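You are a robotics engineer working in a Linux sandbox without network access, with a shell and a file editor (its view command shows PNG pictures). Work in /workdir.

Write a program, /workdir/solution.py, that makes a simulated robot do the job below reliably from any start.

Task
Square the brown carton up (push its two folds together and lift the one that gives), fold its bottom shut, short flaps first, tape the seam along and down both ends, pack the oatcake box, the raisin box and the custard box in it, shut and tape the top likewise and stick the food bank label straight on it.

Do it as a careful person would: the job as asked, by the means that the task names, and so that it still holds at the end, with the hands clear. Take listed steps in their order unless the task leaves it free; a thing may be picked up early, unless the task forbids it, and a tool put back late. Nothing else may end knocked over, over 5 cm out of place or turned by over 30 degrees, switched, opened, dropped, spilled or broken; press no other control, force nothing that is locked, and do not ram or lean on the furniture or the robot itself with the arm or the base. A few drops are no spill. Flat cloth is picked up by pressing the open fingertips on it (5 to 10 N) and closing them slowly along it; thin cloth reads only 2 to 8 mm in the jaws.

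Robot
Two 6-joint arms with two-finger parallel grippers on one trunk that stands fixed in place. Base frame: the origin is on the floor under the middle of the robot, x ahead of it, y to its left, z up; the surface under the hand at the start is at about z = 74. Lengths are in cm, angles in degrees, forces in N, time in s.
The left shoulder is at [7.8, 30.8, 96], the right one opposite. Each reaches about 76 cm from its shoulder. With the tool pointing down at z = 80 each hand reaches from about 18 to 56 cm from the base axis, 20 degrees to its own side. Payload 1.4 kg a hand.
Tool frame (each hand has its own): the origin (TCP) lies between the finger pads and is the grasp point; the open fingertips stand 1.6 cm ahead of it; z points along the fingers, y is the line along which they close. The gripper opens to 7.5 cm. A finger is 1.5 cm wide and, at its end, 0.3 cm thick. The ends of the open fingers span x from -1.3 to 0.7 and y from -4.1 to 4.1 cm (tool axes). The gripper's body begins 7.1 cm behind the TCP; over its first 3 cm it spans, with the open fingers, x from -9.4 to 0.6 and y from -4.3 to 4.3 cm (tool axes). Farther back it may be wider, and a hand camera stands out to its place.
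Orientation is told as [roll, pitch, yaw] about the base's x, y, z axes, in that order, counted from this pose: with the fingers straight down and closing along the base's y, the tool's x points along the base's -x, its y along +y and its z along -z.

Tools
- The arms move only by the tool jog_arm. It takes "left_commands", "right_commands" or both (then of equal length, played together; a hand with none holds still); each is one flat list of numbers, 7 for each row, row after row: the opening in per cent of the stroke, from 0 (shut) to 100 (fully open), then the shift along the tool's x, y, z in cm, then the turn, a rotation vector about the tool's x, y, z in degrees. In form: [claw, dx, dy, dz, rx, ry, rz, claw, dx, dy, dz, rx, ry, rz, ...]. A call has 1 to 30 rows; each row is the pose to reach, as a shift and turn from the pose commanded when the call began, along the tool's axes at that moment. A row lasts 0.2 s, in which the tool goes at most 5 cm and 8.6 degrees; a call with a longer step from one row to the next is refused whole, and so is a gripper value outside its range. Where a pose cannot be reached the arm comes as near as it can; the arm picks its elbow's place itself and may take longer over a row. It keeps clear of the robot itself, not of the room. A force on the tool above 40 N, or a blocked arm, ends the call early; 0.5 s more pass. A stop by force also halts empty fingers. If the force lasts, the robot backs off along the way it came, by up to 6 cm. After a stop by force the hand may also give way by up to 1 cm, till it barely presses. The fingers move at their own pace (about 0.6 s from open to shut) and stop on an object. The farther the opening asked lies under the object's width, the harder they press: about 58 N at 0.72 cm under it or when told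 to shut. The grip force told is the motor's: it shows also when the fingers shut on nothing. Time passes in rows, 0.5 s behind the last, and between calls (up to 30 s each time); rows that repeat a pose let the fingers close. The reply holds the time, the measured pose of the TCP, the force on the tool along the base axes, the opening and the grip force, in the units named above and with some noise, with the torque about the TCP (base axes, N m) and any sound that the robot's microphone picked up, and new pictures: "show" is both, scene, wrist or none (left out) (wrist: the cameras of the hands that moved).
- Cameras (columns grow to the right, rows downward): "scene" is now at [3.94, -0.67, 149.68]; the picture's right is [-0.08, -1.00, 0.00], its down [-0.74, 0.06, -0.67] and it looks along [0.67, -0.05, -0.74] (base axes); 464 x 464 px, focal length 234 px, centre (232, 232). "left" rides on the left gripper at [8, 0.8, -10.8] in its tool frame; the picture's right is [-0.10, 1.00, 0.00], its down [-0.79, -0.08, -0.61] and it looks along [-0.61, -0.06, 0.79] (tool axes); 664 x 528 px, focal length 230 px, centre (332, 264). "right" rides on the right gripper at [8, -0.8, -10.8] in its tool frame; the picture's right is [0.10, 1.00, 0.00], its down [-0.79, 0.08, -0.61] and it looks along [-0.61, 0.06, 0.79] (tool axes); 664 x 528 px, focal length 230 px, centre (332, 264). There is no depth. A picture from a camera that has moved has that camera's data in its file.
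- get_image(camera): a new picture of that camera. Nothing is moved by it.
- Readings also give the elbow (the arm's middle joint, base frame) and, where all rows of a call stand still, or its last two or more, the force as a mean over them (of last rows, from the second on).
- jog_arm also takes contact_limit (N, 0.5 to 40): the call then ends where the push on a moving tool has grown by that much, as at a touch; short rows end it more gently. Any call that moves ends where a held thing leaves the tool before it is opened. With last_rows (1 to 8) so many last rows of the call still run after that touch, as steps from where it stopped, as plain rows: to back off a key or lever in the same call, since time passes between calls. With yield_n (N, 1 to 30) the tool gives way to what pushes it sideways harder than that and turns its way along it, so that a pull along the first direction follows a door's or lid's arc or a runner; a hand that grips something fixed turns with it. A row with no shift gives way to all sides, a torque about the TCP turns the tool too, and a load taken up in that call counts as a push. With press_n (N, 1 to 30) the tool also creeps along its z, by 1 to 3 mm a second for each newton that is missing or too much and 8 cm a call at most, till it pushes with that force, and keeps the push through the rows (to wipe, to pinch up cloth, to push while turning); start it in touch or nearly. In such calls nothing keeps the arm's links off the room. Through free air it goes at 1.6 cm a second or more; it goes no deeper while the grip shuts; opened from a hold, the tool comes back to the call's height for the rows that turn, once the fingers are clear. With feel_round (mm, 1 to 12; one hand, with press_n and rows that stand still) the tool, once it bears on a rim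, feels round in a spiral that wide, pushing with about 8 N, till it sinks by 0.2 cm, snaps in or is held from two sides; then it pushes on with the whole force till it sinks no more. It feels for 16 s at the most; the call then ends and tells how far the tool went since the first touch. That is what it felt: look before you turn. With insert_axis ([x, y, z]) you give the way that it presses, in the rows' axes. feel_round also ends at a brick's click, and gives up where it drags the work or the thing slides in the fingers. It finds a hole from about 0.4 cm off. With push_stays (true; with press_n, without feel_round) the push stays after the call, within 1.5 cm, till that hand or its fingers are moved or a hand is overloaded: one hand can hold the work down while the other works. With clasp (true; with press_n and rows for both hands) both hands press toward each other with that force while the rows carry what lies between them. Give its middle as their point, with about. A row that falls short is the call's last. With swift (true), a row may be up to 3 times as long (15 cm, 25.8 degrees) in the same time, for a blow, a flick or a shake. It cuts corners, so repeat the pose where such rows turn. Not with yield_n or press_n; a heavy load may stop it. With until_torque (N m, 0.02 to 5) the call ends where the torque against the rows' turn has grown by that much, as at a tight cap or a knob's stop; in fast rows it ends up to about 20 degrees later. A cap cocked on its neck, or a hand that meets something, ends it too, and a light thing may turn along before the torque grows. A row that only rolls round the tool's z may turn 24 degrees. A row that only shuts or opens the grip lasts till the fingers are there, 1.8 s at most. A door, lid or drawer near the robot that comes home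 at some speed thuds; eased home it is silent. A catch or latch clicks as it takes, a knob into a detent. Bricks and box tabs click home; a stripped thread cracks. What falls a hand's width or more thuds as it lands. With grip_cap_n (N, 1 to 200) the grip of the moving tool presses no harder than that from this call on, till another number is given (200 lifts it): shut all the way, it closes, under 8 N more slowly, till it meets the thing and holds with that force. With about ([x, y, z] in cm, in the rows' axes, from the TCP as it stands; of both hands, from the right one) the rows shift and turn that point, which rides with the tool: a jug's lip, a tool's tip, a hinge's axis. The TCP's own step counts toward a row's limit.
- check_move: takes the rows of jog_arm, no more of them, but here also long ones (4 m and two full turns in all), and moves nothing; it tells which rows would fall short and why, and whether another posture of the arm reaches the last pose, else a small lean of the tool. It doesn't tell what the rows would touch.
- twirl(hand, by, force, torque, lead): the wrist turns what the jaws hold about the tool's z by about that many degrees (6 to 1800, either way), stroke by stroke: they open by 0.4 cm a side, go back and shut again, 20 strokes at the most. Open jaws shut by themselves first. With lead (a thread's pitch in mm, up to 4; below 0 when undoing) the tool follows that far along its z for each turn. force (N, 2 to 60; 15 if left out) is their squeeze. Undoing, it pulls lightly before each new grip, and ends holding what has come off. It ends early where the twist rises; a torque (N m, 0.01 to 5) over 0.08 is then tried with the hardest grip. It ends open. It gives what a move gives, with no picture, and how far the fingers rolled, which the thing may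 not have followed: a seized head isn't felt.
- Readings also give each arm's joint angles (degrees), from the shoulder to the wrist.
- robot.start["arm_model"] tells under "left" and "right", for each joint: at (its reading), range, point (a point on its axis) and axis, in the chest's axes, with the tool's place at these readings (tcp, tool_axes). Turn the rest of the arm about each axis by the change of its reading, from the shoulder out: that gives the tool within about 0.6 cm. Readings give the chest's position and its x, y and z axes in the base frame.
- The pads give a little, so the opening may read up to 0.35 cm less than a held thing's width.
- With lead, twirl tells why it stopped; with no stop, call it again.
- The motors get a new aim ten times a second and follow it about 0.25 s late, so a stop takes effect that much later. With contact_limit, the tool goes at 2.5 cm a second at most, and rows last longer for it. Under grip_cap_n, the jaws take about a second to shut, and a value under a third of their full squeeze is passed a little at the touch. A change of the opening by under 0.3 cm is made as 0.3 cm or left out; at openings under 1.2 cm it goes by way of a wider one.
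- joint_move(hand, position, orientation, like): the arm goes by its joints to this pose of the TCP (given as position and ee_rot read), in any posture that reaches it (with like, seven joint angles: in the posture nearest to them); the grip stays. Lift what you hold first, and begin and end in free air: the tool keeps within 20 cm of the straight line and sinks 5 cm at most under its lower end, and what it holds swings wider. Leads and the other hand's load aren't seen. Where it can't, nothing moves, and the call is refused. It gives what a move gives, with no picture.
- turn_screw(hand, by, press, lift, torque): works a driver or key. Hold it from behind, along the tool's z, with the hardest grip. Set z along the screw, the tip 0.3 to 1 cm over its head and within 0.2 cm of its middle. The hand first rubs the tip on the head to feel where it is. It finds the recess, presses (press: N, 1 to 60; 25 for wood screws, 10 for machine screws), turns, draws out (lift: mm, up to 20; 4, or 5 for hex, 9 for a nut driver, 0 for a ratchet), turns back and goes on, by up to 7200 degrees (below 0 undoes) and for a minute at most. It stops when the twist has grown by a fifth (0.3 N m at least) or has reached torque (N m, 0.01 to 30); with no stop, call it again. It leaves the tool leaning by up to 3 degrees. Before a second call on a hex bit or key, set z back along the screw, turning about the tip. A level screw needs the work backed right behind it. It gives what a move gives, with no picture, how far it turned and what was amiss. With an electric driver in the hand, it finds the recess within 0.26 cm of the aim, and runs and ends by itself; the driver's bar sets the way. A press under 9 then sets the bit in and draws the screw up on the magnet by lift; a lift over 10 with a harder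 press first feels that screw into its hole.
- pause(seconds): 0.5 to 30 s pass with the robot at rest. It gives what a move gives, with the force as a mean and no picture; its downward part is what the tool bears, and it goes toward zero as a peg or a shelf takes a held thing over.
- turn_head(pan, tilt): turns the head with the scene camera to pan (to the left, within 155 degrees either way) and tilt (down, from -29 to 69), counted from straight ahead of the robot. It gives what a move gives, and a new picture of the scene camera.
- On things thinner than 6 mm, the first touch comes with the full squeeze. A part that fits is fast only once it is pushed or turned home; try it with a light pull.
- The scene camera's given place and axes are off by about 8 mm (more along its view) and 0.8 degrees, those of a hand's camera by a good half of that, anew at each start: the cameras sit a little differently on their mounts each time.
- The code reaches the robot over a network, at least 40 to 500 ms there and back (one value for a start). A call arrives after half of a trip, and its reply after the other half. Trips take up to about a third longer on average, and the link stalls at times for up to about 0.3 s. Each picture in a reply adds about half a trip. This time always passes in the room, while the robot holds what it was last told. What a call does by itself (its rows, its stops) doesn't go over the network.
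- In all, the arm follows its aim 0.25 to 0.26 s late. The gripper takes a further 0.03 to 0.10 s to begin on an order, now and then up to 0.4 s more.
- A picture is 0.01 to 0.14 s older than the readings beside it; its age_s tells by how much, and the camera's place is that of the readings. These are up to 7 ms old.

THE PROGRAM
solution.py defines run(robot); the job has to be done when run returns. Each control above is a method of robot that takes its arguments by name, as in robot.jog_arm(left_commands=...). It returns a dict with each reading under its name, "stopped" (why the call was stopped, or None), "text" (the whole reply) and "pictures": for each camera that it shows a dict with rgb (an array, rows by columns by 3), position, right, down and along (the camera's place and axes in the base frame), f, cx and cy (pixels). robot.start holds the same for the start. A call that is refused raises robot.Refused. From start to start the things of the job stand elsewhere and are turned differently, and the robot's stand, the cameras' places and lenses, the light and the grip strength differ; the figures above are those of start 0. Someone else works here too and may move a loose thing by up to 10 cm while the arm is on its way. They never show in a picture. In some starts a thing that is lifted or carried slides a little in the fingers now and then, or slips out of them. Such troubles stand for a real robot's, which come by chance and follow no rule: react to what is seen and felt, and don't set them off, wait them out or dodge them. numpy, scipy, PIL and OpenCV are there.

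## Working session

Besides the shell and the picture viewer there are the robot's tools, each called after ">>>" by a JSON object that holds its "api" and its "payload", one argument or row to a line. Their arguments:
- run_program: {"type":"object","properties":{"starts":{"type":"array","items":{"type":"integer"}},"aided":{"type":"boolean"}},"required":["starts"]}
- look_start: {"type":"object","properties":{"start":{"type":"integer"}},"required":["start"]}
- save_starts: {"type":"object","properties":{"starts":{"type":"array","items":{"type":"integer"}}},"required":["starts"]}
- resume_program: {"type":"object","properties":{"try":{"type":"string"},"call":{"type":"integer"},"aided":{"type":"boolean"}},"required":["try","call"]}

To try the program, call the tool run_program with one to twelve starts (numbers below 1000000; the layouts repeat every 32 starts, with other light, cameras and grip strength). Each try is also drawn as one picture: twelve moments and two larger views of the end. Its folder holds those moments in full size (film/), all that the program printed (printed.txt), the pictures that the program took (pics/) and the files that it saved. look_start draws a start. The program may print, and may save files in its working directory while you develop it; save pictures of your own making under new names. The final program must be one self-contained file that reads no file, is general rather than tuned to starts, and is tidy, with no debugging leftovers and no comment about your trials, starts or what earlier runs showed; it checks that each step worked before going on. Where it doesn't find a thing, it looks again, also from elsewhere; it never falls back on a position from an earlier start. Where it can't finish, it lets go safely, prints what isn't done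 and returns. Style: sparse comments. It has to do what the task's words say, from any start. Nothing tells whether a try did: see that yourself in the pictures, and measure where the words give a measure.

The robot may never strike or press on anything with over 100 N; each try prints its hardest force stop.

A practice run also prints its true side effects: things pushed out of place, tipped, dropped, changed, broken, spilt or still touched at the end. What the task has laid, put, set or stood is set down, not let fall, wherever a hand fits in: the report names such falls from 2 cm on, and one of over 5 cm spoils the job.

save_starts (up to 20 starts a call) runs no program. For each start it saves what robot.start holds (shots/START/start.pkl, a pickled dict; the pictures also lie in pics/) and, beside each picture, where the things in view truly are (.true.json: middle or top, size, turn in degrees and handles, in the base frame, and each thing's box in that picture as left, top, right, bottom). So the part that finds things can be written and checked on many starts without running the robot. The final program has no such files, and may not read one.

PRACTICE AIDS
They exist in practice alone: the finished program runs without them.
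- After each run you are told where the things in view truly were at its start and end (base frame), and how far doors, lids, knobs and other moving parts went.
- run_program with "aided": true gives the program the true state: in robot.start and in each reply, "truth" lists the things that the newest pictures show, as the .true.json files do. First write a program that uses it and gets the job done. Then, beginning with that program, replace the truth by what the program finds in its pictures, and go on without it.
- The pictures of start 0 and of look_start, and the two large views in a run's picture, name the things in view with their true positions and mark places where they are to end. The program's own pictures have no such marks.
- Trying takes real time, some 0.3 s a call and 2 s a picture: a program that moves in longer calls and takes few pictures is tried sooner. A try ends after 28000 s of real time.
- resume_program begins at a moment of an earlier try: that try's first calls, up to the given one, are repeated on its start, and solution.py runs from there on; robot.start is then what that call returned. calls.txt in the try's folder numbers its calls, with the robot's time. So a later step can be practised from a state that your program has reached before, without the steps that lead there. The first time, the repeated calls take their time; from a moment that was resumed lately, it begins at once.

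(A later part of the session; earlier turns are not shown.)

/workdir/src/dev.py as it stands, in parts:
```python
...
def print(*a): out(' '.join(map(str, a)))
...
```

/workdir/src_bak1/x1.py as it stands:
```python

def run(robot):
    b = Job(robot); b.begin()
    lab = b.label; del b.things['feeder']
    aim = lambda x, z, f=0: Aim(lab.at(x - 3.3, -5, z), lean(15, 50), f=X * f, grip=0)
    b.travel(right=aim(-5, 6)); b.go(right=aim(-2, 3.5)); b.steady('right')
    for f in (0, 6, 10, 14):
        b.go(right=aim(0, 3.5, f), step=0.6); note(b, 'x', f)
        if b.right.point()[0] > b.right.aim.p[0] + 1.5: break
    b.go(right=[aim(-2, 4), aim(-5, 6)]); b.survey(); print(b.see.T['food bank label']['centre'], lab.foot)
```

```bash
cd /workdir && cat src/eyes.py
```

```text
# ---------------------------------------------------------------- vision

PLATE_EDGES = 16.35, -8.2, 44.1, 85
KERNEL = np.ones((5, 5), np.uint8)


class View:
    """A picture with its camera."""

    def __init__(self, picture, mount=(0, 0, 0, 0, 0, 0)):
        self.rgb = np.asarray(picture['rgb'], np.float32)
        R = Rot.from_matrix(np.column_stack([picture[k] for k in ('right', 'down', 'along')])).as_matrix()
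        self.R, self.p = R @ rotv(mount[3:]), A(*picture['position']) + R @ A(*mount[:3])
        self.f, self.centre = picture['f'], A(picture['cx'], picture['cy']) - 0.5

    def pixels(self, points):
        q = (np.asarray(points) - self.p) @ self.R
        return self.centre + self.f * q[..., :2] / np.maximum(q[..., 2:], 0.5)

    def onto(self, pixels, z):
        """Where the rays through these pixels meet a level."""
        d = (np.asarray(pixels) - self.centre) / self.f
        d = np.concatenate([d, np.ones_like(d[..., :1])], -1) @ self.R.T
        return self.p + d * (z - self.p[2]) / np.minimum(d[..., 2:], -0.01)


def sample(image, pixels):
    grid = np.float32(pixels).reshape(len(pixels), -1, 2)
    return cv2.remap(image, grid, None, cv2.INTER_LINEAR, borderMode=cv2.BORDER_REPLICATE).reshape(pixels.shape[:-1] + image.shape[2:])


def grid(xs, ys, z):
    return np.stack(np.meshgrid(xs, ys, [z], indexing='ij'), -1)[:, :, 0]


def find_mount(picture):
    """How the scene camera sits off its given pose, from the edges of the robot's own dark base plate."""
    front, back, side, level = PLATE_EDGES
    edges = [(A(front, y, level), X) for y in np.arange(-38, 39, 1.5)]
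    edges += [(A(back, s * y, level), -X) for y in np.arange(14, 39, 1.0) for s in (1, -1)]
    edges += [(A(x, s * side, level), Y * s) for x in np.r_[-6.5:0:0.4, 13.8:15.3:0.3] for s in (1, -1)]
    points, outward = np.array(edges).transpose(1, 0, 2)
    mount, t = np.zeros(6), np.linspace(-1, 1, 81)
    for reach in (3.5, 1.6, 1.2):
        view = View(picture, mount)
        pixels = view.pixels(points[:, None] + outward[:, None] * t[:, None] * reach)
        grey = sample(view.rgb.mean(2), pixels)
        dark, light = np.median(grey[:, :15], 1), np.percentile(grey[:, -25:], 60, 1)
        k = (grey > (dark + light)[:, None] / 2).argmax(1)
        good = (light > dark * 1.5) & (dark < np.median(dark) * 1.4) & (k > 5)
        found = pixels[np.arange(len(k)), k][good]

        def misfit(m):
            off = ((View(picture, m).onto(found, level) - points[good]) * outward[good]).sum(1)
            return np.r_[off / (1 + np.abs(off) * 4) ** 0.5 / 0.6, m / A(0.5, 0.5, 1.2, 0.6, 0.6, 0.6)]

        mount = least_squares(misfit, mount).x
    return mount


def table_shade(view):
    """The table's own colour as it drifts across the picture, and on the whole."""
    h, w = view.rgb.shape[:2]
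    pixels = view.pixels(grid(np.arange(22, 78, 1.5), np.arange(-70, 46, 1.5), TABLE)).reshape(-1, 2)
    pixels = pixels[((pixels > 0) & (pixels < (w - 1, h - 1))).all(1)]
    colour = np.log(sample(cv2.blur(view.rgb, (3, 3)), pixels) + 1)
    low, high = pixels.min(0), pixels.max(0)

    def terms(p):
        u, v = np.moveaxis((np.clip(p, low, high) - low) / (high - low) - 0.5, -1, 0)
        return np.stack([u * 0 + 1, u, v, u * u, u * v, v * v], -1)

    white = np.median(colour[colour[:, 2] >= np.percentile(colour[:, 2], 60)], 0)
    colour -= white
    k, M = np.zeros((6, 3)), terms(pixels)
    for limit in (0.2, 0.12, 0.07, 0.05):
        off = colour - M @ k
        good = (np.abs(off.mean(1)) < limit * 1.5) & (np.ptp(off, axis=1) < limit * 0.7)
        k = np.linalg.solve(M[good].T @ M[good] + np.diag([0.1, 0.3, 0.3, 0.6, 0.6, 0.6]), M[good].T @ colour[good])
    return np.exp(white + terms(np.stack(np.meshgrid(np.arange(w), np.arange(h)), -1)) @ k), np.exp(white + colour[good].mean(0))


def ramp(v, low, high):
    return np.clip((v - low) / (high - low), 0, 1)


def colours(shade):
    """How much each pixel looks like each of the job's materials, from 0 to 1."""
    r, g, b = np.moveaxis(shade, -1, 0)
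    total = r + g + b + 0.25
    red, yellow = (r - g) / total, (g - b) / total
    warm = ramp(red + yellow, 0.02, 0.115) * ramp(yellow - 0.25 * red, -0.01, 0.015)
    raisin = ramp(yellow - red, 0.04, 0.1) * ramp(yellow, 0.04, 0.09)
    return {'oatcake box': ramp(-red - yellow, 0.03, 0.11) * ramp(-yellow, 0.01, 0.04),
            'raisin box': raisin,
            'custard box': ramp(red, 0.02, 0.07) * ramp(-yellow - 0.1 * red, -0.005, 0.012),
            'red': ramp(red - yellow, 0.07, 0.16) * ramp(yellow + 0.12 * red, -0.005, 0.012),
            'card': warm * (1 - raisin),
            'tape': ramp(red + yellow, 0.165, 0.235) * ramp(yellow, 0.05, 0.08) * (1 - raisin),
            'dark': ramp(total, 3, 1.4) * ramp(red + yellow, 0.04, 0.02),
            'table': ramp(total, 2.5, 2.9) * ramp(np.abs(red) + np.abs(yellow), 0.04, 0.025) * ramp(red, -0.02, -0.008)}


def blobs(mask, join=1):
    """The pixels of each patch in a mask, largest first."""
    solid = np.uint8(mask > 0.5)
    count, labels = cv2.connectedComponents(cv2.dilate(solid, np.ones((join, join), np.uint8)))
    return sorted((np.argwhere((labels == i) & (solid > 0))[:, ::-1] for i in range(1, count)), key=len, reverse=True)


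def fingers(shade):
    mask = colours(shade)
    return np.uint8((shade.max(2) < 0.5) & (mask['dark'] > 0.7) & (mask['oatcake box'] < 0.5))


def find_hand_mount(picture, white, arm):
    """How a hand's camera sits off its given place, from the tips of the open fingers."""
    view = View(picture)
    dark = cv2.medianBlur(fingers(cv2.blur(view.rgb, (3, 3)) / np.float32(white)), 5)
    tips, found = [arm.point(A(0.15, s * 4, 1.6)) for s in (1, -1)], []
    for u, v in np.int32(view.pixels(tips)):
        pixels = max(blobs(dark[v - 22:v + 45, u - 30:u + 30]), key=len, default=np.zeros((1, 2)))
        found.append(pixels[pixels[:, 1] < pixels[:, 1].min() + 3].mean(0) + (u - 30, v - 22))
    fit = least_squares(lambda m: np.r_[(View(picture, (*m, 0, 0, 0)).pixels(tips) - found).ravel(), m * 2], np.zeros(3))
    return np.r_[fit.x * (fit.cost < 25), 0, 0, 0]


def paint(shape, outlines, zoom=1, holes=0):
    """Fills the hulls of some sets of pixels; the last ones may be holes."""
    canvas = np.zeros(shape[:2], np.uint8)
    for i, pixels in enumerate(outlines):
        points = np.int32(np.clip((np.asarray(pixels) + 0.5) * zoom - 0.5, -9e3, 9e3) * 16)
        cv2.fillConvexPoly(canvas, cv2.convexHull(points), int(i < len(outlines) - holes), shift=4)
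    return canvas


def match(view, mask, model, starts, steps, seen, holes=0):
    """Moves a model of convex solids until its outline fits a mask; returns its numbers and the share that fits."""
    pixels = np.vstack([view.pixels(solid) for start in starts for solid in model(*start)])
    margin = max(np.ptp(pixels, axis=0).max() * 0.3, 8)
    low = np.int32(np.clip(pixels.min(0) - margin, 0, A(*mask.shape[::-1]) - 2))
    high = np.int32(np.maximum(pixels.max(0) + margin, low + 2))
    window = np.s_[low[1]:high[1], low[0]:high[0]]
    zoom = int(np.clip(380 / (high - low).max(), 1, 6))
    gain = (2 * mask[window] - 1) * seen[window]
    gain = cv2.resize(cv2.GaussianBlur(np.float32(gain), (0, 0), 0.9), None, fx=zoom, fy=zoom)

    def cover(numbers):
        return paint(gain.shape, [view.pixels(solid) - low for solid in model(*numbers)], zoom, holes)

    def score(numbers):
        canvas = cover(numbers)
        return cv2.mean(gain, canvas)[0] * cv2.countNonZero(canvas)

    def climb(numbers, sizes):
        best = score(numbers)
        for size in sizes:
            for _ in range(12):
                moves = [numbers + s * size * step for step in np.diag(steps) for s in (1, -1)]
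                moves += [(a + b) - numbers for a, b in combinations(sorted(moves, key=score)[-3:], 2)]
                top, move = max(((score(m), m) for m in moves), key=lambda m: m[0])
                if top <= best:
                    break
                best, numbers = top, move
        return best, numbers

    rough = sorted((A(*start) for start in starts), key=score)[-3:]
    numbers = climb(max((climb(start, (1, 0.5)) for start in rough), key=lambda m: m[0])[1], (0.25, 0.12, 0.06))[1]
    inside, patch = cover(numbers) > 0, gain > 0
    return numbers, (inside & patch).sum() / max((inside & (gain < 0) | patch).sum(), 1)


def filled(mask, pixels):
    """A patch with its print and its holes filled in."""
    hull = paint(mask.shape, [pixels])
    return np.maximum(mask * cv2.dilate(hull, np.ones((3, 3), np.uint8)), cv2.erode(hull, np.ones((3, 3), np.uint8)))


def cuboid(size):
    return lambda x, y, yaw: [Block((x, y, TABLE), yaw, size - A(0.5, 0.5, 0)).corners()]


def drum(gun, radius, levels):
    return [gun.at(HUB[0] + radius * cos(a), HUB[1] + radius * sin(a), z) for a in range(0, 360, 30) for z in levels]


def red_parts(x, y, yaw):
    gun = Gun((x, y, TABLE), yaw)
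    return [drum(gun, 3.7, [5.6]), Block(gun.at(0.4, 0, 1.6), yaw, (12.4, 2.1, 2.6)).corners()]


def feeder_parts(x, y, yaw):
    """The feeder's body, and the white part of the label on it."""
    label = Block((x, y, TABLE), yaw, LABEL)
    return [Block(label.at(2.6), yaw, FEEDER).corners(), Block(label.at(-1.1, 0, 7.5), yaw, (9.2, 7.6, 0)).corners()]


def tube_parts(x, y, yaw, angle):
    tube, angle = Block((x, y, TABLE), yaw, TUBE), max(angle, 15)
    return [[tube.at(u, v - up * cos(angle), up * sin(angle) + 0.4 * (up > 0)) for u in (-12.3, 12.3) for v in (-11.1, 11.1) for up in (0, 15.2)]]


class Form:
    """A state of the carton: its size, and a model of its outline with the numbers to try."""

    def __init__(self, size, model=None, turns=range(-90, 90, 15), more=((),)):
        self.size, self.model, self.starts = size, model or cuboid(size), [(yaw, *m) for yaw in turns for m in more]


def standing(hinge, short, long):
    def parts(x, y, yaw):
        body = Block((x, y, TABLE), yaw, (2 * WIDE - 0.1, 2 * LONG - 0.1, hinge + 0.2))
        flaps = [[body.at(s * (WIDE - r * sin(long)), v, hinge + r * cos(long)) for v in (-11, 11) for r in (0, FLAP)] for s in (1, -1)]
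        flaps += [[body.at(u, s * (LONG - r * sin(short)), hinge + r * cos(short)) for u in (-7.5, 7.5) for r in (0, 7)] for s in (1, -1)]
        return [body.corners(), *flaps]

    return Form(A(2 * WIDE + 0.4, 2 * LONG + 0.4, hinge + max(FLAP * cos(long), 0.3)), parts)


FLAT_FORM, LYING_FORM = Form(FLAT, cuboid(FLAT - (0.1, 0.4, 0.3))), Form(LYING, turns=range(-45, 46, 15))
TUBE_FORM = Form(TUBE, tube_parts, range(-30, 31, 15), [(a,) for a in (30, 60, 90)])


def unfolded(carton, form):
    """The outline that a flat or opened carton has when flat, and how far its wall stands up."""
    return (carton, 0) if form is FLAT_FORM else (Block(carton.at(0, -7.6), carton.yaw, FLAT), carton.angle)


class Sight:
    """What one picture shows of the job's things; the finders give None for what they can't make out."""

    def __init__(self, view, white, arms=()):
        self.view, self.shade = view, view.rgb / np.float32(white)
        self.mask = colours(self.shade)
        self.seen = np.ones(view.rgb.shape[:2], np.uint8)
        for *centre, radius in arms:
            depth = (A(*centre) - view.p) @ view.R[:, 2]
            if depth > radius:
                cv2.circle(self.seen, tuple(map(int, view.pixels(A(*centre)))), int(view.f * (radius + 0.7) / depth + 1), 0, -1)

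    def area(self, points):
        return paint(self.seen.shape, [self.view.pixels(points)])

    def share(self, kind, points):
        return sample(self.mask[kind], self.view.pixels(np.array(points)))

    def patches(self, kind, region, least, join=0.3, seen=1):
        """Patches of a material within a region, at least so many square cm large."""
        def scale(p):
            return max((p - self.view.p) @ self.view.R[:, 2], 5) / self.view.f

        found = blobs(self.mask[kind] * self.area(region.corners()) * self.seen * seen, int(join / scale(region.foot)) + 1)
        return [p for p in found if len(p) * scale(self.view.onto(p.mean(0), TABLE + 3)) ** 2 > least]

    def table(self):
        """The table's front and left edge."""
        xs, ys = np.arange(45, 15, -0.25), np.arange(38, 75, 0.25)
        front = cv2.blur(self.share('table', grid(xs, np.arange(-55, 44, 0.25), TABLE)), (48, 3))
        edge = xs[np.argmin(front.max(1) > 0.8)] + 0.6
        side = self.share('table', grid(np.arange(edge + 3, edge + 45), ys, TABLE))
        return edge, ys[np.argmin(side.mean(0) > 0.35)] - 0.3

    def box(self, name, region):
        for pixels in self.patches(name, region, 10, 2)[:2]:
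            x, y, _ = self.view.onto(pixels.mean(0), TABLE + 2.5)
            starts = [(x, y, yaw) for yaw in range(0, 180, 15)]
            (x, y, yaw), fit = match(self.view, filled(self.mask[name], pixels), cuboid(BOXES[name]), starts, (0.6, 0.6, 8), self.seen)
            if fit > 0.7:
                return Block((x, y, TABLE), wrap(yaw, 180), BOXES[name])
        return None

    def gun(self, region):
        patches = self.patches('red', region, 5)[:3]
        places = [self.view.onto(p.mean(0), TABLE + 4.5) for p in patches]
        starts = [(*a[:2], heading(b - a) - 12) for a, b in permutations(places, 2)]
        starts += [(*(a - rotv(Z * yaw) @ X * 6)[:2], yaw) for a in places for yaw in range(-180, 180, 20)]
        if starts:
            mask = self.mask['red'] * cv2.dilate(paint(self.seen.shape, patches), KERNEL)
            (x, y, yaw), fit = match(self.view, mask, red_parts, starts, (1, 1, 5), self.seen)
            if fit > 0.65:
                return Gun((x, y, TABLE), wrap(yaw))
        return None

    def label(self, region):
        """The label on its feeder."""
        seen = self.seen * (self.mask['card'] < 0.5)
        for pixels in self.patches('dark', region, 50, 0.8)[:3]:
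            x, y, _ = self.view.onto(pixels.mean(0), TABLE + 4)
            starts = [(x - 2, y, a) for a in range(-60, 61, 15)]
            mask = self.mask['dark'] * cv2.dilate(paint(seen.shape, [pixels]), KERNEL)
            (x, y, yaw), fit = match(self.view, mask, feeder_parts, starts, (1, 1, 8), seen, 1)
            white = self.area(feeder_parts(x, y, yaw)[1])
            if fit > 0.6 and cv2.mean(seen, white)[0] > 0.7 and cv2.mean(mask, white * seen)[0] < 0.4:
                return Block((x, y, TABLE), yaw, LABEL)
        return None

    def card(self, region, gun, form, guess=None):
        """The carton in a given form, with how well that fits; what the gun's roll covers is left out."""
        seen = self.seen * (1 - self.area(drum(gun, 6.2, (0, 5.8)))) if gun else self.seen
        patches = self.patches('card', region, 60, 0.3, seen)
        if not patches:
            return None
        x, y, _ = guess.foot if guess else self.view.onto(patches[0].mean(0), TABLE + form.size[2] / 2)
        near = self.area(Block((x, y, TABLE), 0, (46, 54, form.size[2])).corners())
        mask = cv2.morphologyEx(self.mask['card'] * near, cv2.MORPH_CLOSE, KERNEL)
        starts = [(x + u, y + v, *start) for start in form.starts for u, v in ((-2, 0), (1, 0), (0, 4), (0, -4))]
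        if guess:
            starts = [(*guess.foot[:2], guess.yaw, *start[1:]) for start in form.starts[-1:]]
        numbers = match(self.view, mask, form.model, starts, (1.5, 1.5, 6, 6)[:len(starts[0])], seen)[0]
        outline = paint(seen.shape, [self.view.pixels(part) for part in form.model(*numbers)])
        patch = np.zeros_like(seen)
        patch[tuple(patches[0].T[::-1])] = 1
        agreed = outline * np.maximum(cv2.dilate(np.uint8(mask > 0.5), KERNEL[:3, :3]), cv2.erode(outline, KERNEL, iterations=2))
        carton = Block((*numbers[:2], TABLE), wrap(numbers[2], 180), form.size)
        carton.angle, carton.fit = numbers[-1], (agreed * seen).sum() / max((np.maximum(patch, outline) * seen).sum(), 1)
        return carton

    def taped(self, carton, height, side):
        """The share of one half of the seam that has tape on both its sides."""
        strips = [self.share('tape', [[carton.at(s * x, side * y, height) for x in (0.8, 1.1, 1.4)] for y in np.arange(0.3, 10.6, 0.5)]) for s in (1, -1)]
        return (np.max(strips, 2).min(0) > 0.4).mean()

    def tape_down(self, carton, hinge):
        """How far the tape reaches down the right end wall, seen from the level of its top."""
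        wall = self.share('tape', [[carton.at(x, -LONG, hinge + z) for x in np.arange(-6, 6, 0.2)] for z in np.arange(-9.6, 4, 0.2)])
        return (wall.sum(1) * 0.2 > 3).sum() * 0.2 - 0.5

    def roller(self, guess):
        """The middle of the roller, from the strip of tape that runs over it."""
        xs, ys = np.arange(-6, 6, 0.15), np.arange(4.5, -4.5, -0.15)
        strip = self.share('card', grid(xs, ys, 1.4) + guess)
        wide = strip.sum(0) * 0.15 > 2.5
        k = np.argmax(wide[1:] > wide[:-1]) + 1
        run = strip[:, k + 3:k + 9].mean(1) if 1 < k < len(ys) - 9 else xs * 0
        if not 3.5 < run.sum() * 0.15 < 7:
            return None
        return guess + A(xs @ run / run.sum(), ys[k] - 1.8, 0)

    def label_end(self, guess, side):
        """The free end of the held label, against the card below it; the hand is on the given side."""
        xs, ys = np.arange(-6, 6, 0.15), np.arange(-4, 4, 0.15)
        paper = 1 - self.share('card', [[guess.at(x, side * y) for y in ys] for x in xs])
        k = np.argmax(paper.sum(0) * 0.15 > 4.5)
        run = paper[:, k + 2:k + 6].mean(1) if 0 < k < len(ys) - 9 else xs * 0
        if not 6 < run.sum() * 0.15 < 9.5:
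            return None
        middle = xs @ run / run.sum() - 0.5
        rows = np.abs(xs - middle) < 3.1
        slope, y = np.polyfit(xs[rows] - middle, side * (ys[k + 8] - paper[rows, :k + 8].sum(1) * 0.15), 1)
        return Block(guess.at(middle, y), guess.yaw + heading((1, slope)), LABEL)

    def stuck_label(self, carton, place):
        def model(x, y, yaw):
            return [Block((x, y, place.foot[2]), yaw, (LABEL[1], LABEL[0], 0)).corners()]

        top = cv2.erode(self.area(carton.corners()[4:]), KERNEL[:3, :3])
        (x, y, yaw), fit = match(self.view, 1 - self.mask['card'], model, [(*place.foot[:2], place.yaw)], (0.6, 0.6, 4), top)
        return Block((x, y, place.foot[2]), yaw, LABEL) if fit > 0.75 else None
```

```bash
cd /workdir && cat m.py ed.py tmp/base.py; ls runs/089_start0 runs/089_start0/film; ls runs/089_start0/pics | wc -l; tail -30 runs/089_start0/full.txt | cut -c1-260
```

```text
import sys,glob,os
from PIL import Image, ImageDraw
# m.py cols run/start/pic[:crop[:scale]] ...   pic: prefix in pics, or film/NN, or -k_cam (k-th last of a camera)
ims=[]; cols=int(sys.argv[1])
for a in sys.argv[2:]:
    p=a.split(':'); run,st,name=p[0].split('/',2); d=f'/workdir/runs/{run}_start{st}'
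    if name.startswith('-'): k,cam=name.split('_'); fs=[sorted(glob.glob(f'{d}/pics/*{cam}.png'),key=lambda f:int(os.path.basename(f).split('_')[0]))[int(k)]]
    else: fs=sorted(glob.glob(f'{d}/pics/{name}*.png') or glob.glob(f'{d}/{name}*.png'))
    for f in fs:
        im=Image.open(f).convert('RGB')
        if len(p)>1 and p[1]: im=im.crop(tuple(map(int,p[1].split(','))))
        if len(p)>2: k=float(p[2]); im=im.resize((int(im.width*k),int(im.height*k)),Image.LANCZOS)
        ImageDraw.Draw(im).text((3,3),st+'/'+os.path.basename(f)[:-4],fill=(255,255,0)); ims.append(im)
w=max(i.width for i in ims);h=max(i.height for i in ims)
M=Image.new('RGB',(w*min(cols,len(ims)),h*((len(ims)+cols-1)//cols)))
for k,im in enumerate(ims): M.paste(im,((k%cols)*w,(k//cols)*h))
M.save('/workdir/tmp/m.png'); print(M.size)
class F:
    def __init__(s,n): s.p=f'/workdir/src/{n}.py'; s.t=open(s.p).read()
    def r(s,a,b):
        assert s.t.count(a)==1,(s.t.count(a),a); s.t=s.t.replace(a,b); return s.w()
    def span(s,a,z,b):
        i=s.t.index(a); j=s.t.index(z,i+1); s.t=s.t[:i]+b+s.t[j:]; return s.w()
    def w(s): open(s.p,'w').write(s.t); return s
import sys
exec(''.join(open(f'/workdir/src/{f}.py').read() for f in ['kin','bot','poses','eyes']))
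np.set_printoptions(precision=1, suppress=True, linewidth=200)
import json,glob,pickle,os
from PIL import Image
def pic(run,name):
    f=sorted(glob.glob(f'/workdir/runs/{run}*/pics/{name}*.png'))[0] if not str(run).startswith('shots') else f'/workdir/{run}/pics/000_{name}.png'
    d=json.load(open(f[:-4]+'.json')); d['rgb']=np.array(Image.open(f).convert('RGB')); return d
def save(ims,cols=2,f='/workdir/tmp/m.png'):
    ims=[np.uint8(np.clip(i if i.ndim==3 else np.dstack([i*255]*3),0,255)) for i in ims]
    h=max(i.shape[0] for i in ims); w=max(i.shape[1] for i in ims); M=np.zeros((h*((len(ims)+cols-1)//cols),w*cols,3),np.uint8)
    for k,i in enumerate(ims): M[k//cols*h:k//cols*h+i.shape[0],k%cols*w:k%cols*w+i.shape[1]]=i
    Image.fromarray(M).save(f)
runs/089_start0:
calls.txt
ck_begin.pkl
ck_clear.pkl
ck_long1.pkl
ck_room.pkl
ck_short1.pkl
ck_square.pkl
ck_tape1.pkl
ck_upend.pkl
film
film.png
full.txt
pics
printed.txt
solution.py

runs/089_start0/film:
00_0s.png
01_30s.png
02_83s.png
03_103s.png
04_159s.png
05_203s.png
06_257s.png
07_304s.png
08_352s.png
09_388s.png
10_434s.png
11_467s.png
106
[unmoved t340] tape gun [0.2 -0.5] -3.00 Re[0.5 0.2 0.2] 
[survey t352] fee[77. -2.2]25 rai[36.4 38.3]-88 oat[45.2 36.4]-90 cus[54.3 37.6]-87 gun[52.2 -64.2]35 
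[unmoved t355] tape gun [0.3 -0.3] -3.40 Re[0.5 0.1 0.1] 
[survey t367] fee[76.9 -2. ]25 rai[36.3 38.2]-89 oat[45.2 36.4]90 cus[54.3 37.6]-87 gun[52.4 -63.4]36 
[survey t367] fee[76.9 -2.1]25 rai[36.4 38.2]-89 oat[45.2 36.5]90 cus[54.3 37.6]-87 gun[52.3 -63.4]36 
[carton t367] [42.2 -0.5] 0.70 h18.0 a1 fit1.00 
[unmoved t372] carton [-0.1 -0.1] 0.00 1.00 Le[-0.1 -0.3 0.3] Re[-0.  0.1 0.4] bbf=88 lw=91 rbf=91
[clasp t377] -0.07 Le[0.2 0.3 -0.1] Re[0.2 -0.2 0. ] bbf=88 lw=91 rbf=91
[swung t381] Le[0.2 0.1 -0.1] Re[-0. -0.2 0.1] bbf=88 lw=91 rbf=91
[survey t388] fee[77. -2.1]25 rai[36.3 38.2]-89 oat[45.2 36.4]-90 cus[54.3 37.6]-87 gun[52.3 -63.4]36 
[carton t388] [41.6 -1. ] 43.50 h18.0 a44 fit0.99 
[unmoved t393] carton [0. -0.1] -1.50 1.00 Le[-0.2 -0.2 0.4] Re[-0.1 -0. -0.2] bbf=88 lw=91
[clasp t398] 0.22 Le[0.4 0.6 -0.3] Re[-0.3 -0.2 0. ] bbf=88 lw=91
[swung t402] Le[0.4 0.1 0. ] Re[-0.3 0.  0.1] bbf=88 lw=91
[survey t409] fee[76.9 -2.1]26 rai[36.3 38.3]-89 oat[45.2 36.4]-90 cus[54.3 37.6]-87 gun[52.4 -63.4]36 
[carton t409] [41.5 -0.7] -48.80 h18.0 a-49 fit0.99 
[unmoved t414] carton [-0.1 -0.2] -0.10 1.00 Le[-0. -0.4 0.2] Re[-0.1 -0.1 -0.1] bbf=88
[clasp t418] 0.13 Le[0.4 0.5 0.1] Re[-0.1 -0.1 -0. ] bbf=88 lw=91
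[swung t422] Le[0.1 -0.2 0.1] Re[-0.2 0.1 0. ] bbf=88 lw=91
[survey t429] fee[76.9 -2.1]26 rai[36.3 38.2]-89 oat[45.2 36.4]-90 cus[54.3 37.6]-87 gun[52.3 -63.5]37 lw=91
[carton t429] [40.4 -0.9] 0.00 h18.0 a0 fit1.00 lw=91
[unmoved t434] carton [0. -0.1] -0.70 1.00 Le[-0.2 0.1 -0. ] bbf=88 lw=91 rbf=91
[held t437] Le[-0.3 -0.2 0.1] bbf=88 lw=91
[unmoved t442] tape gun [-0.3 -0.5] -3.50 Le[-0.4 -0.2 0.1] Re[-0.9 1.2 -0.7] bbf=88
[gun t448] 2.18 Le[-0.4 -0.2 0.1] Re[-0.5 0.4 -1.3] bbf=88
  ! t457 stopped in row 30 (right hand): the arm was blocked; the commanded pose is now the measured one
tape_end: an arm was stopped on its way
  ! t464 right hand out of reach, approached as far as the arm can: row 17 (row 17: the arm can't take that pose from this posture; short by 1.2 cm and 3.0 degrees)
TROUBLE tape2 an arm was stopped on its way 464.4
END tape2 464.4
```

```bash
cd /workdir && grep -E "==|gun|!" runs/089_start0/full.txt | grep -v survey | cut -c1-200; grep survey runs/089_start0/full.txt | sed 's/.*gun/gun/' | uniq | tr '\n' ' '; python3 m.py 3 089/0/film/00 089/0/film/08 089/0/film/11
```

```text
== begin 3.8
== clear 82.7
== room 82.7
== square 140.0
== upend 171.7
== short1 202.8
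== long1 240.1
[unmoved t244] tape gun [0.3 -0.5] -1.70 Re[0.4 -0. -0.1] 
[unmoved t271] tape gun [-0.4 -0.5] -3.70 Le[0.3 0.1 0.1] Re[0. -0.1 0.2] bbf=87 lw=87 rbf=91
[gun t277] 2.18 Le[0.3 0.1 0.1] Re[0.1 -0.3 0.7] bbf=87 lw=87 rbf=91
  ! t296 heard: rip
  ! t299 heard: rip
  ! t304 heard: rip, rip, rip
  ! t308 heard: snap
== tape1 336.1
[unmoved t340] tape gun [0.2 -0.5] -3.00 Re[0.5 0.2 0.2] 
[unmoved t355] tape gun [0.3 -0.3] -3.40 Re[0.5 0.1 0.1] 
[unmoved t442] tape gun [-0.3 -0.5] -3.50 Le[-0.4 -0.2 0.1] Re[-0.9 1.2 -0.7] bbf=88
[gun t448] 2.18 Le[-0.4 -0.2 0.1] Re[-0.5 0.4 -1.3] bbf=88
  ! t457 stopped in row 30 (right hand): the arm was blocked; the commanded pose is now the measured one
  ! t464 right hand out of reach, approached as far as the arm can: row 17 (row 17: the arm can't take that pose from this posture; short by 1.2 cm and 3.0 degrees)
gun[49.9 -57.7]-11 fee[76.9 -2.1]25  gun[49.8 -57.7]-11 fee[77. -2.2]26  gun[49.9 -57.7]-11 fee[77.1 -2.1]25 rai[36.3 38.2]-90  gun[49.8 -57.7]-11 fee[77. -2.1]25 rai[36.3 38.3]-89 oat[45.1 36.3]-90  gun[49.9 -57.7]-11 fee[77. -2.]26 rai[36.4 38.3]-89 oat[45.2 36.4]-90 cus[54.3 37.6]-87  gun[49.9 -57.7]-11 fee[77. -2.2]25 rai[36.3 38.3]-89 oat[45.1 36.4]-89 cus[54.3 37.6]-87  gun[49.9 -57.7]-11 fee[77. -2.1]25 rai[36.3 38.3]-90 oat[45.2 36.4]-90 cus[54.3 37.6]-87  gun[49.9 -57.8]-11 fee[76.9 -2.1]25 rai[36.3 38.3]-90 oat[45.2 36.4]-90 cus[54.3 37.6]-87  gun[49.9 -57.7]-11 fee[76.9 -2.1]25 rai[36.3 38.3]-90 oat[45.2 36.4]-90 cus[54.3 37.7]-87  gun[49.9 -57.8]-10 fee[76.8 -2.2]25 rai[36.3 38.2]-90 oat[45.2 36.4]-90 cus[54.3 37.6]-87  gun[49.9 -57.7]-11 fee[76.8 -2.2]26 rai[36.3 38.2]-89 oat[45.2 36.4]-90 cus[54.3 37.6]-87  gun[49.8 -57.7]-11 fee[76.8 -2.1]26 rai[36.3 38.3]-90 oat[45.2 36.4]-90 cus[54.3 37.6]-87  gun[49.9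 -57.7]-11 fee[76.9 -2.1]26 rai[36.3 38.3]-89 oat[45.2 36.4]90 cus[54.3 37.6]-87  gun[49.8 -57.7]-11 fee[76.9 -2.1]25 rai[36.3 38.3]-90 oat[45.1 36.4]-90 cus[54.3 37.6]-88  gun[49.9 -57.7]-11 fee[76.9 -2. ]26 rai[36.3 38.3]-89 oat[45.2 36.4]-90 cus[54.3 37.6]-87  gun[50.9 -63.8]31 fee[77. -2.]26 rai[36.3 38.2]-89 oat[45.2 36.4]-90 cus[54.3 37.6]-87  gun[50.9 -63.8]31 fee[76.9 -2.1]25 rai[36.4 38.2]-89 oat[45.2 36.4]-90 cus[54.3 37.6]-87  gun[52.1 -64.1]34  gun[52.1 -64.1]33  gun[52.2 -64.2]35  gun[52.4 -63.4]36  gun[52.3 -63.4]36  gun[52.4 -63.4]36  gun[52.3 -63.5]37 lw=91 (1920, 400)
```

View /workdir/runs/089_start0/film.png

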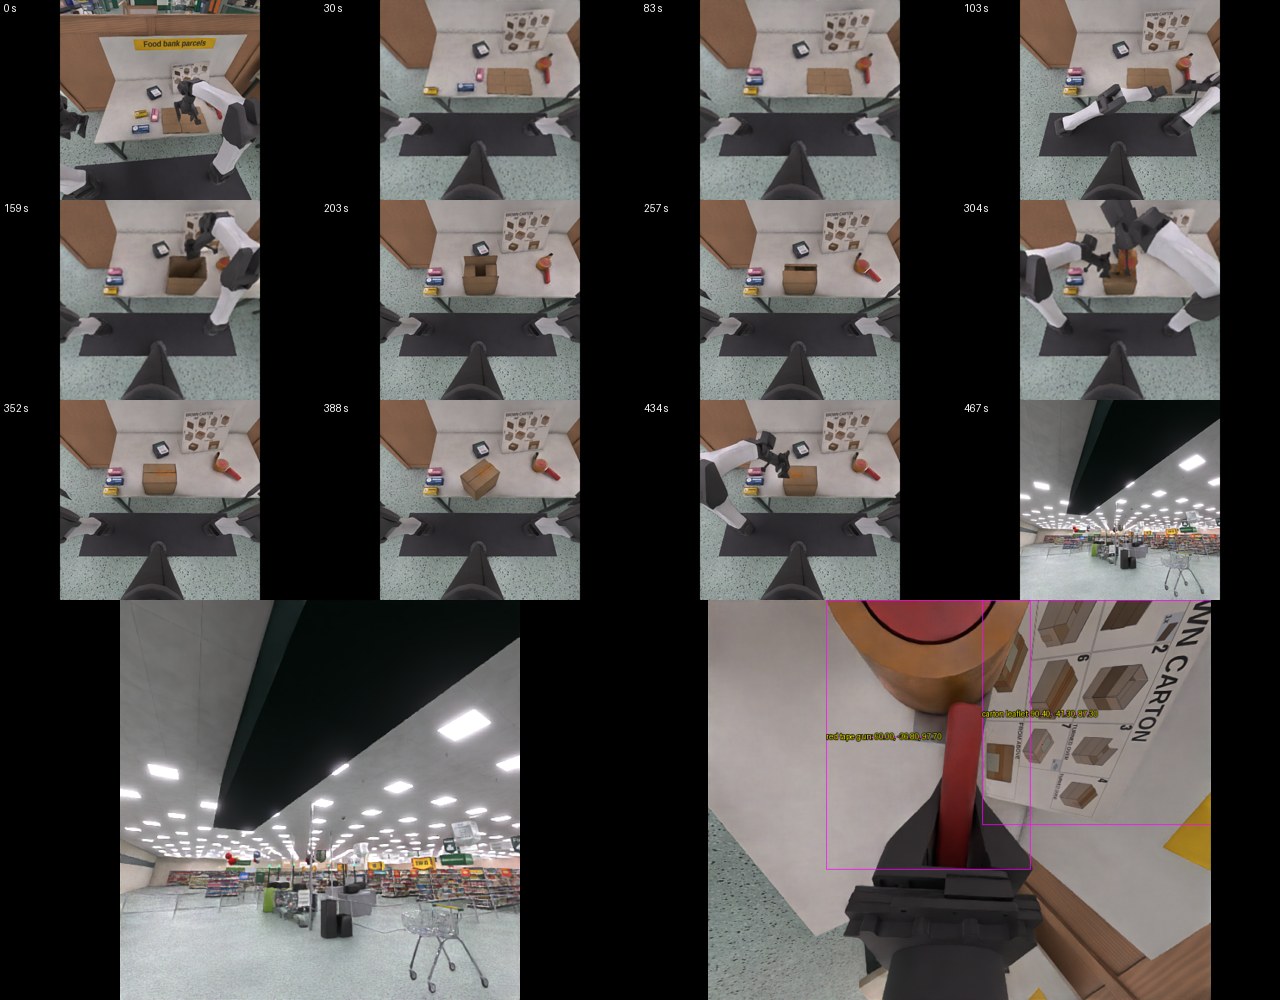

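```bash
cd /workdir && tail -16 runs/089_start0/calls.txt | cut -c1-200; cat src/x1.py; cat src/fake.py | head -70; ls runs/089_start0/pics | tail -6; python3 -c "
import json;d=json.load(open(sorted(__import__('glob').glob('/workdir/runs/089_start0/pics/*right.json'))[-1]));print(d)"
```

```text
248 440.6 s jog_arm
249 441.6 s jog_arm
250 441.7 s get_image
251 442.6 s jog_arm
252 443.4 s jog_arm
253 444.1 s jog_arm
254 444.9 s jog_arm
255 446.0 s jog_arm
256 448.0 s jog_arm
257 450.0 s jog_arm
258 457.1 s jog_arm
259 459.3 s jog_arm
260 460.3 s jog_arm
261 464.4 s jog_arm
262 464.4 s get_image
263 467.2 s turn_head

def run(robot):
    b = restore(robot)
    b.travel(right=Aim((60, -26, 100), lean(0, 112), TCP, grip=100)); b.peer('right')
    b.travel(right=Aim((64, -26, 88), lean(0, 80), TCP, grip=100)); b.peer('right')
    c = b.things['carton']
    b.travel(right=Aim(c.at(0, -12, 16), lean(90, 45), TCP, grip=100)); b.peer('right')
    b.travel(Aim(c.at(0, 12, 16), lean(-90, 45), TCP, grip=100), REST['right']); b.peer('left')


PTS = {'brown carton': (0, -7.7, 0), 'brown carton left wall': (11.2, 0, 0), 'brown carton right wall': (-11.2, 0, 0), 'brown carton back wall': (0, 7.7, 0)}
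PIV = {f'brown carton {w} {e} flap': (u, v, s * h) for w, u, v, h in (('front', 0, -7.7, 5.1), ('back', 0, 7.7, 5.1), ('left', 11.2, 0, 4.7), ('right', -11.2, 0, 4.7)) for e, s in (('bottom', 1), ('top', -1))}
def true_carton(T):
    P = [(PTS[k], t['centre']) for k, t in T.items() if k in PTS] + [(PIV[k], t['pivot']) for k, t in T.items() if k in PIV]
    if len(P) < 4 and 'brown carton' in T and 'brown carton inside' in T:
        c, t = A(*T['brown carton']['centre']), A(*T['brown carton inside']['top']); u = A(cos(T['brown carton']['yaw']), sin(T['brown carton']['yaw']), 0)
        d = t - c; d -= u * (d @ u); best = None
        for s in (1, -1):
            R = Rot.align_vectors([u * s, d], [[1, 0, 0], [0, 7.6, 4.5]])[0].as_matrix()
            score = max(abs(R[2, 1]), abs(R[2, 2]))
            if best is None or score > best[0]: best = score, R
        R = best[1]; return c + R[:, 1] * 7.7, R * [1, 1, -1]
    if len(P) < 3: return None
    a, b = np.array([p[0] for p in P]) * [1, 1, -1], np.array([p[1] for p in P])
    R = Rot.align_vectors(b - b.mean(0), a - a.mean(0))[0].as_matrix()
    return b.mean(0) - R @ a.mean(0), R * [1, 1, -1]
class Truth:
    def __init__(s, job): s.job, s.T, s.n = job, {t['name']: t for t in job.robot.start.get('truth', [])}, 0
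    def look(s):
        r = s.job.robot.get_image(camera='scene'); s.new = {t['name']: t for t in r.get('truth', [])}; s.T.update(s.new)
        s.pic = r.get('pictures', {}).get('scene')
    def keep(s, kind, *args):
        if DRY: return
        s.n += 1
        pickle.dump(dict(pic=s.pic, kind=kind, args=plain(args), T=s.new, arms={h: (a.p, a.R, a.width) for h, a in s.job.arm.items()}), open(f'look_{s.job.last["t"]:06.1f}_{kind}.pkl', 'wb'))
    def table(s):
        s.look(); s.keep('table'); c = s.T['brown carton']
        return min(c['centre'][0] - 17, s.T['oatcake box']['centre'][0] - 6), 47
    def box(s, name): t = s.T[name]; return s.job.things.get(name) if DRY and name in s.job.things else Block((*t['centre'][:2], TABLE), t['yaw'], BOXES[name])
    def gun(s):
        t = s.T.get('red tape gun') or dict(handles=[(44, -55)], yaw=10)
        if DRY and hasattr(s, 'g'): return s.g
        if 'gun' in s.job.things and 'red tape gun' not in s.new: return s.job.things['gun']
        return Gun((*t['handles'][0][:2], TABLE), t['yaw'] + 10)
    def label(s): t = s.T['food bank label']; return s.job.label if t['centre'][2] > 83 else Block((*t['centre'][:2], TABLE), t['yaw'] + 90, LABEL)
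    def flat(s):
        if DRY and 'carton' in s.job.things: return s.job.things['carton']
        s.keep('flat'); t = s.T['brown carton']; yaw = t['yaw'] + 90
        return Block(A(*t['centre'][:2], TABLE) - rotv(Z * yaw) @ Y * 7.55, yaw, FLAT)
    def tube(s, guess):
        if DRY: return guess, 90
        s.keep('tube', guess); t = s.T['brown carton']
        return Block((*t['centre'][:2], TABLE), t['yaw'] + 90, TUBE), s.T['brown carton left wall']['now']
    def carton(s, guess, hinge, flaps):
        height = hinge + max(FLAP * cos(flaps), 0.3)
        if DRY: return carton_at(*guess.foot[:2], wrap(guess.yaw, 180), height)
        s.keep('carton', guess, hinge, flaps)
        if true_carton(s.new) is None: print('   no carton truth'); return carton_at(*guess.foot[:2], wrap(guess.yaw, 180), height)
        c, R = true_carton(s.new)
        print('   carton', c, round(wrap(heading(R[:, 0]) - 90)), 'up', R[2, 2].round(2), flapstr(s.new))
        if abs(R[2, 2]) < 0.95: raise Trouble('carton not standing')
        return carton_at(c[0], c[1], wrap(heading(R[:, 0]) - 90, 180), height)
    def lying(s, guess):
        if DRY: return guess
        s.keep('lying', guess); c, R = true_carton(s.new)
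        print('   lying', c, round(wrap(heading(R[:, 0]) - 90)), 'up', R[2, 1].round(2), flapstr(s.new))
        if abs(R[2, 1]) < 0.95: raise Trouble('carton not lying')
        return Block((*(c - X * 3.6)[:2], TABLE), wrap(heading(R[:, 0]) - 90, 180), guess.size)
    def roller(s, guess):
        s.keep('roller', guess); t = s.new.get('red tape gun')
        if DRY or not t: return guess
        arm = s.job.right; h = A(*t['handles'][0]); x = unit(A(*t['centre']) - h); y = unit(np.cross(arm.R @ GUN_GRIP.T @ Z, x))
        r = arm.R.T @ (h + 22.5 * x - 7.3 * y - arm.p); print('   roller off', arm.R @ (r - guess))
        return r
Eyes = Truth
278_right.json
278_right.png
291_scene.json
291_scene.png
292_scene.json
292_scene.png
{'position': [54.1, -59.87, 92.98], 'right': [0.6662, -0.7454, 0.0214], 'down': [-0.7407, -0.658, 0.1355], 'along': [-0.087, -0.1061, -0.9906], 'f': 230.4, 'cx': 332.0, 'cy': 264.0, 'age_s': 0.039}
```

```bash
cd /workdir && cat > solution.py <<'E'
def run(robot):
    print(robot.start['text'][:1500])
    robot.turn_head(pan=150, tilt=-20)
E
```

```text
(no output)
```

>>> {"api": "resume_program", "payload": {
  "try": "089_start0",
  "call": 258,
  "aided": true
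}}

```text
start 0: the program ran to its end; ended at 460 s after 1 calls; force stops 0; side effects: wj gun is still touched; picture: runs/090_start0/film.png
truly, at the start (base frame, cm): brown carton middle [47.8, -18.0, 74.2], turned -92.0 degrees; oatcake box middle [40.4, 10.5, 76.0], turned 91.0 degrees; brown carton inside top [43.3, -17.8, 81.8], turned -92.0 degrees; raisin box middle [54.3, 11.2, 75.8], turned 98.0 degrees; custard box middle [52.3, -1.1, 76.1], turned 171.0 degrees; food bank label middle [76.2, -3.0, 81.5], turned -64.0 degrees; brown carton front bottom flap middle [38.9, -17.6, 74.2], turned to 0.0 degrees (shut 90.0, open 0.0); brown carton left bottom flap middle [39.4, -14.1, 74.8], turned to 0.0 degrees (shut 90.0, open 0.0); brown carton back bottom flap middle [38.3, -32.6, 75.1], turned to 0.0 degrees (shut 90.0, open 0.0); brown carton left wall middle [47.9, -14.4, 74.8], turned to 2.0 degrees (shut 90.0, open 0.0); brown carton back wall middle [47.2, -32.9, 75.1], turned to 178.0 degrees (shut 90.0, open 0.0); brown carton left top flap middle [56.4, -14.8, 74.8], turned to 0.0 degrees (shut 90.0, open 0.0); brown carton front top flap middle [56.7, -18.3, 74.2], turned to 0.0 degrees (shut 90.0, open 0.0); brown carton back top flap middle [56.1, -33.3, 75.1], turned to 0.0 degrees (shut 90.0, open 0.0)
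truly, at the end (base frame, cm): brown carton middle [48.4, -1.2, 86.6], turned 89.0 degrees; oatcake box middle [45.7, 36.4, 76.0], turned 91.0 degrees; raisin box middle [36.7, 38.2, 75.8], turned 90.0 degrees; custard box middle [54.7, 37.6, 76.1], turned 91.0 degrees; food bank label middle [76.2, -3.0, 81.5], turned -64.0 degrees; brown carton front bottom flap middle [44.6, -1.1, 91.7], turned to 90.3 degrees (shut 90.0, open 0.0); red tape gun middle [46.0, -22.0, 114.4], turned 148.0 degrees; brown carton back wall middle [33.1, -1.0, 86.6], turned to 89.4 degrees (shut 90.0, open 0.0); brown carton left bottom flap middle [40.5, -8.5, 91.3], turned to 90.4 degrees (shut 90.0, open 0.0); brown carton back top flap middle [33.1, -1.0, 77.8], turned to 0.7 degrees (shut 90.0, open 0.0); brown carton left wall middle [40.5, -12.3, 86.6], turned to 90.6 degrees (shut 90.0, open 0.0); brown carton left top flap middle [40.5, -12.3, 78.2], turned to 0.0 degrees (shut 90.0, open 0.0); label feeder middle [78.5, -1.8, 77.7], turned -64.0 degrees
truly, parts that move: brown carton front bottom flap turns from 90 (shut) to 0 (open) degrees: 0 at the start, -0.9 to 90.4 on the way, 90.3 at the end; brown carton left bottom flap turns from 90 (shut) to 0 (open) degrees: 0 at the start, 0 to 154.3 on the way, 90.4 at the end; brown carton back bottom flap turns from 90 (shut) to 0 (open) degrees: 0 at the start, -7.4 to 90.3 on the way, 88.2 at the end; brown carton left wall turns from 90 (shut) to 0 (open) degrees: 2 at the start, 2 to 134.4 on the way, 90.6 at the end; brown carton back wall turns from 90 (shut) to 0 (open) degrees: 178 at the start, 45.6 to 178 on the way, 89.4 at the end; brown carton left top flap turns from 90 (shut) to 0 (open) degrees: 0 at the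 start, 0 to 0 on the way, 0 at the end; brown carton front top flap turns from 90 (shut) to 0 (open) degrees: 0 at the start, -0.7 to 5.5 on the way, -0.2 at the end; brown carton back top flap turns from 90 (shut) to 0 (open) degrees: 0 at the start, -1.5 to 3.6 on the way, 0.7 at the end
t: 457.1
left_position: [40.13, 6.04, 93.69]
left_ee_rot: [-3.2, -52.7, -87.5]
left_force: [-0.4, -0.3, 0.3]
left_wrist_torque: [-0.06, -0.03, 0.03]
left_grip_width: 7.46
left_finger_force: 0.0
left_joint angles: [21.2, 17.5, 0.0, 102.8, 35.9, 41.5, -57.0]
left_elbow: [15.29, 26.4, 121.23]
right_position: [48.06, -20.68, 122.63]
right_ee_rot: [5.8, -52.0, -8.1]
right_force: [0.3, -1.2, -4.1]
right_wrist_torque: [0.07, -0.29, 0.0]
right_grip_width: 2.18
right_finger_force: 58.0
right_joint angles: [16.1, 33.2, 0.0, 5.6, 90.2, 103.3, 15.0]
right_elbow: [21.8, -25.4, 118.09]
right joints allow a turn about the tool's z of: [0.0, -30.0]
chest position: [0.0, -0.0, 96.0]
chest axes: [[1.0, 0.0, 0.0], [0.0, 1.0, 0.0], [0.0, 0.0, 1.0]]
head pan, tilt: [0.0, 68.7]
stops so far: 1
stopped in row 30 (right hand): the arm was blocked; the commanded pose is now the measured one
```

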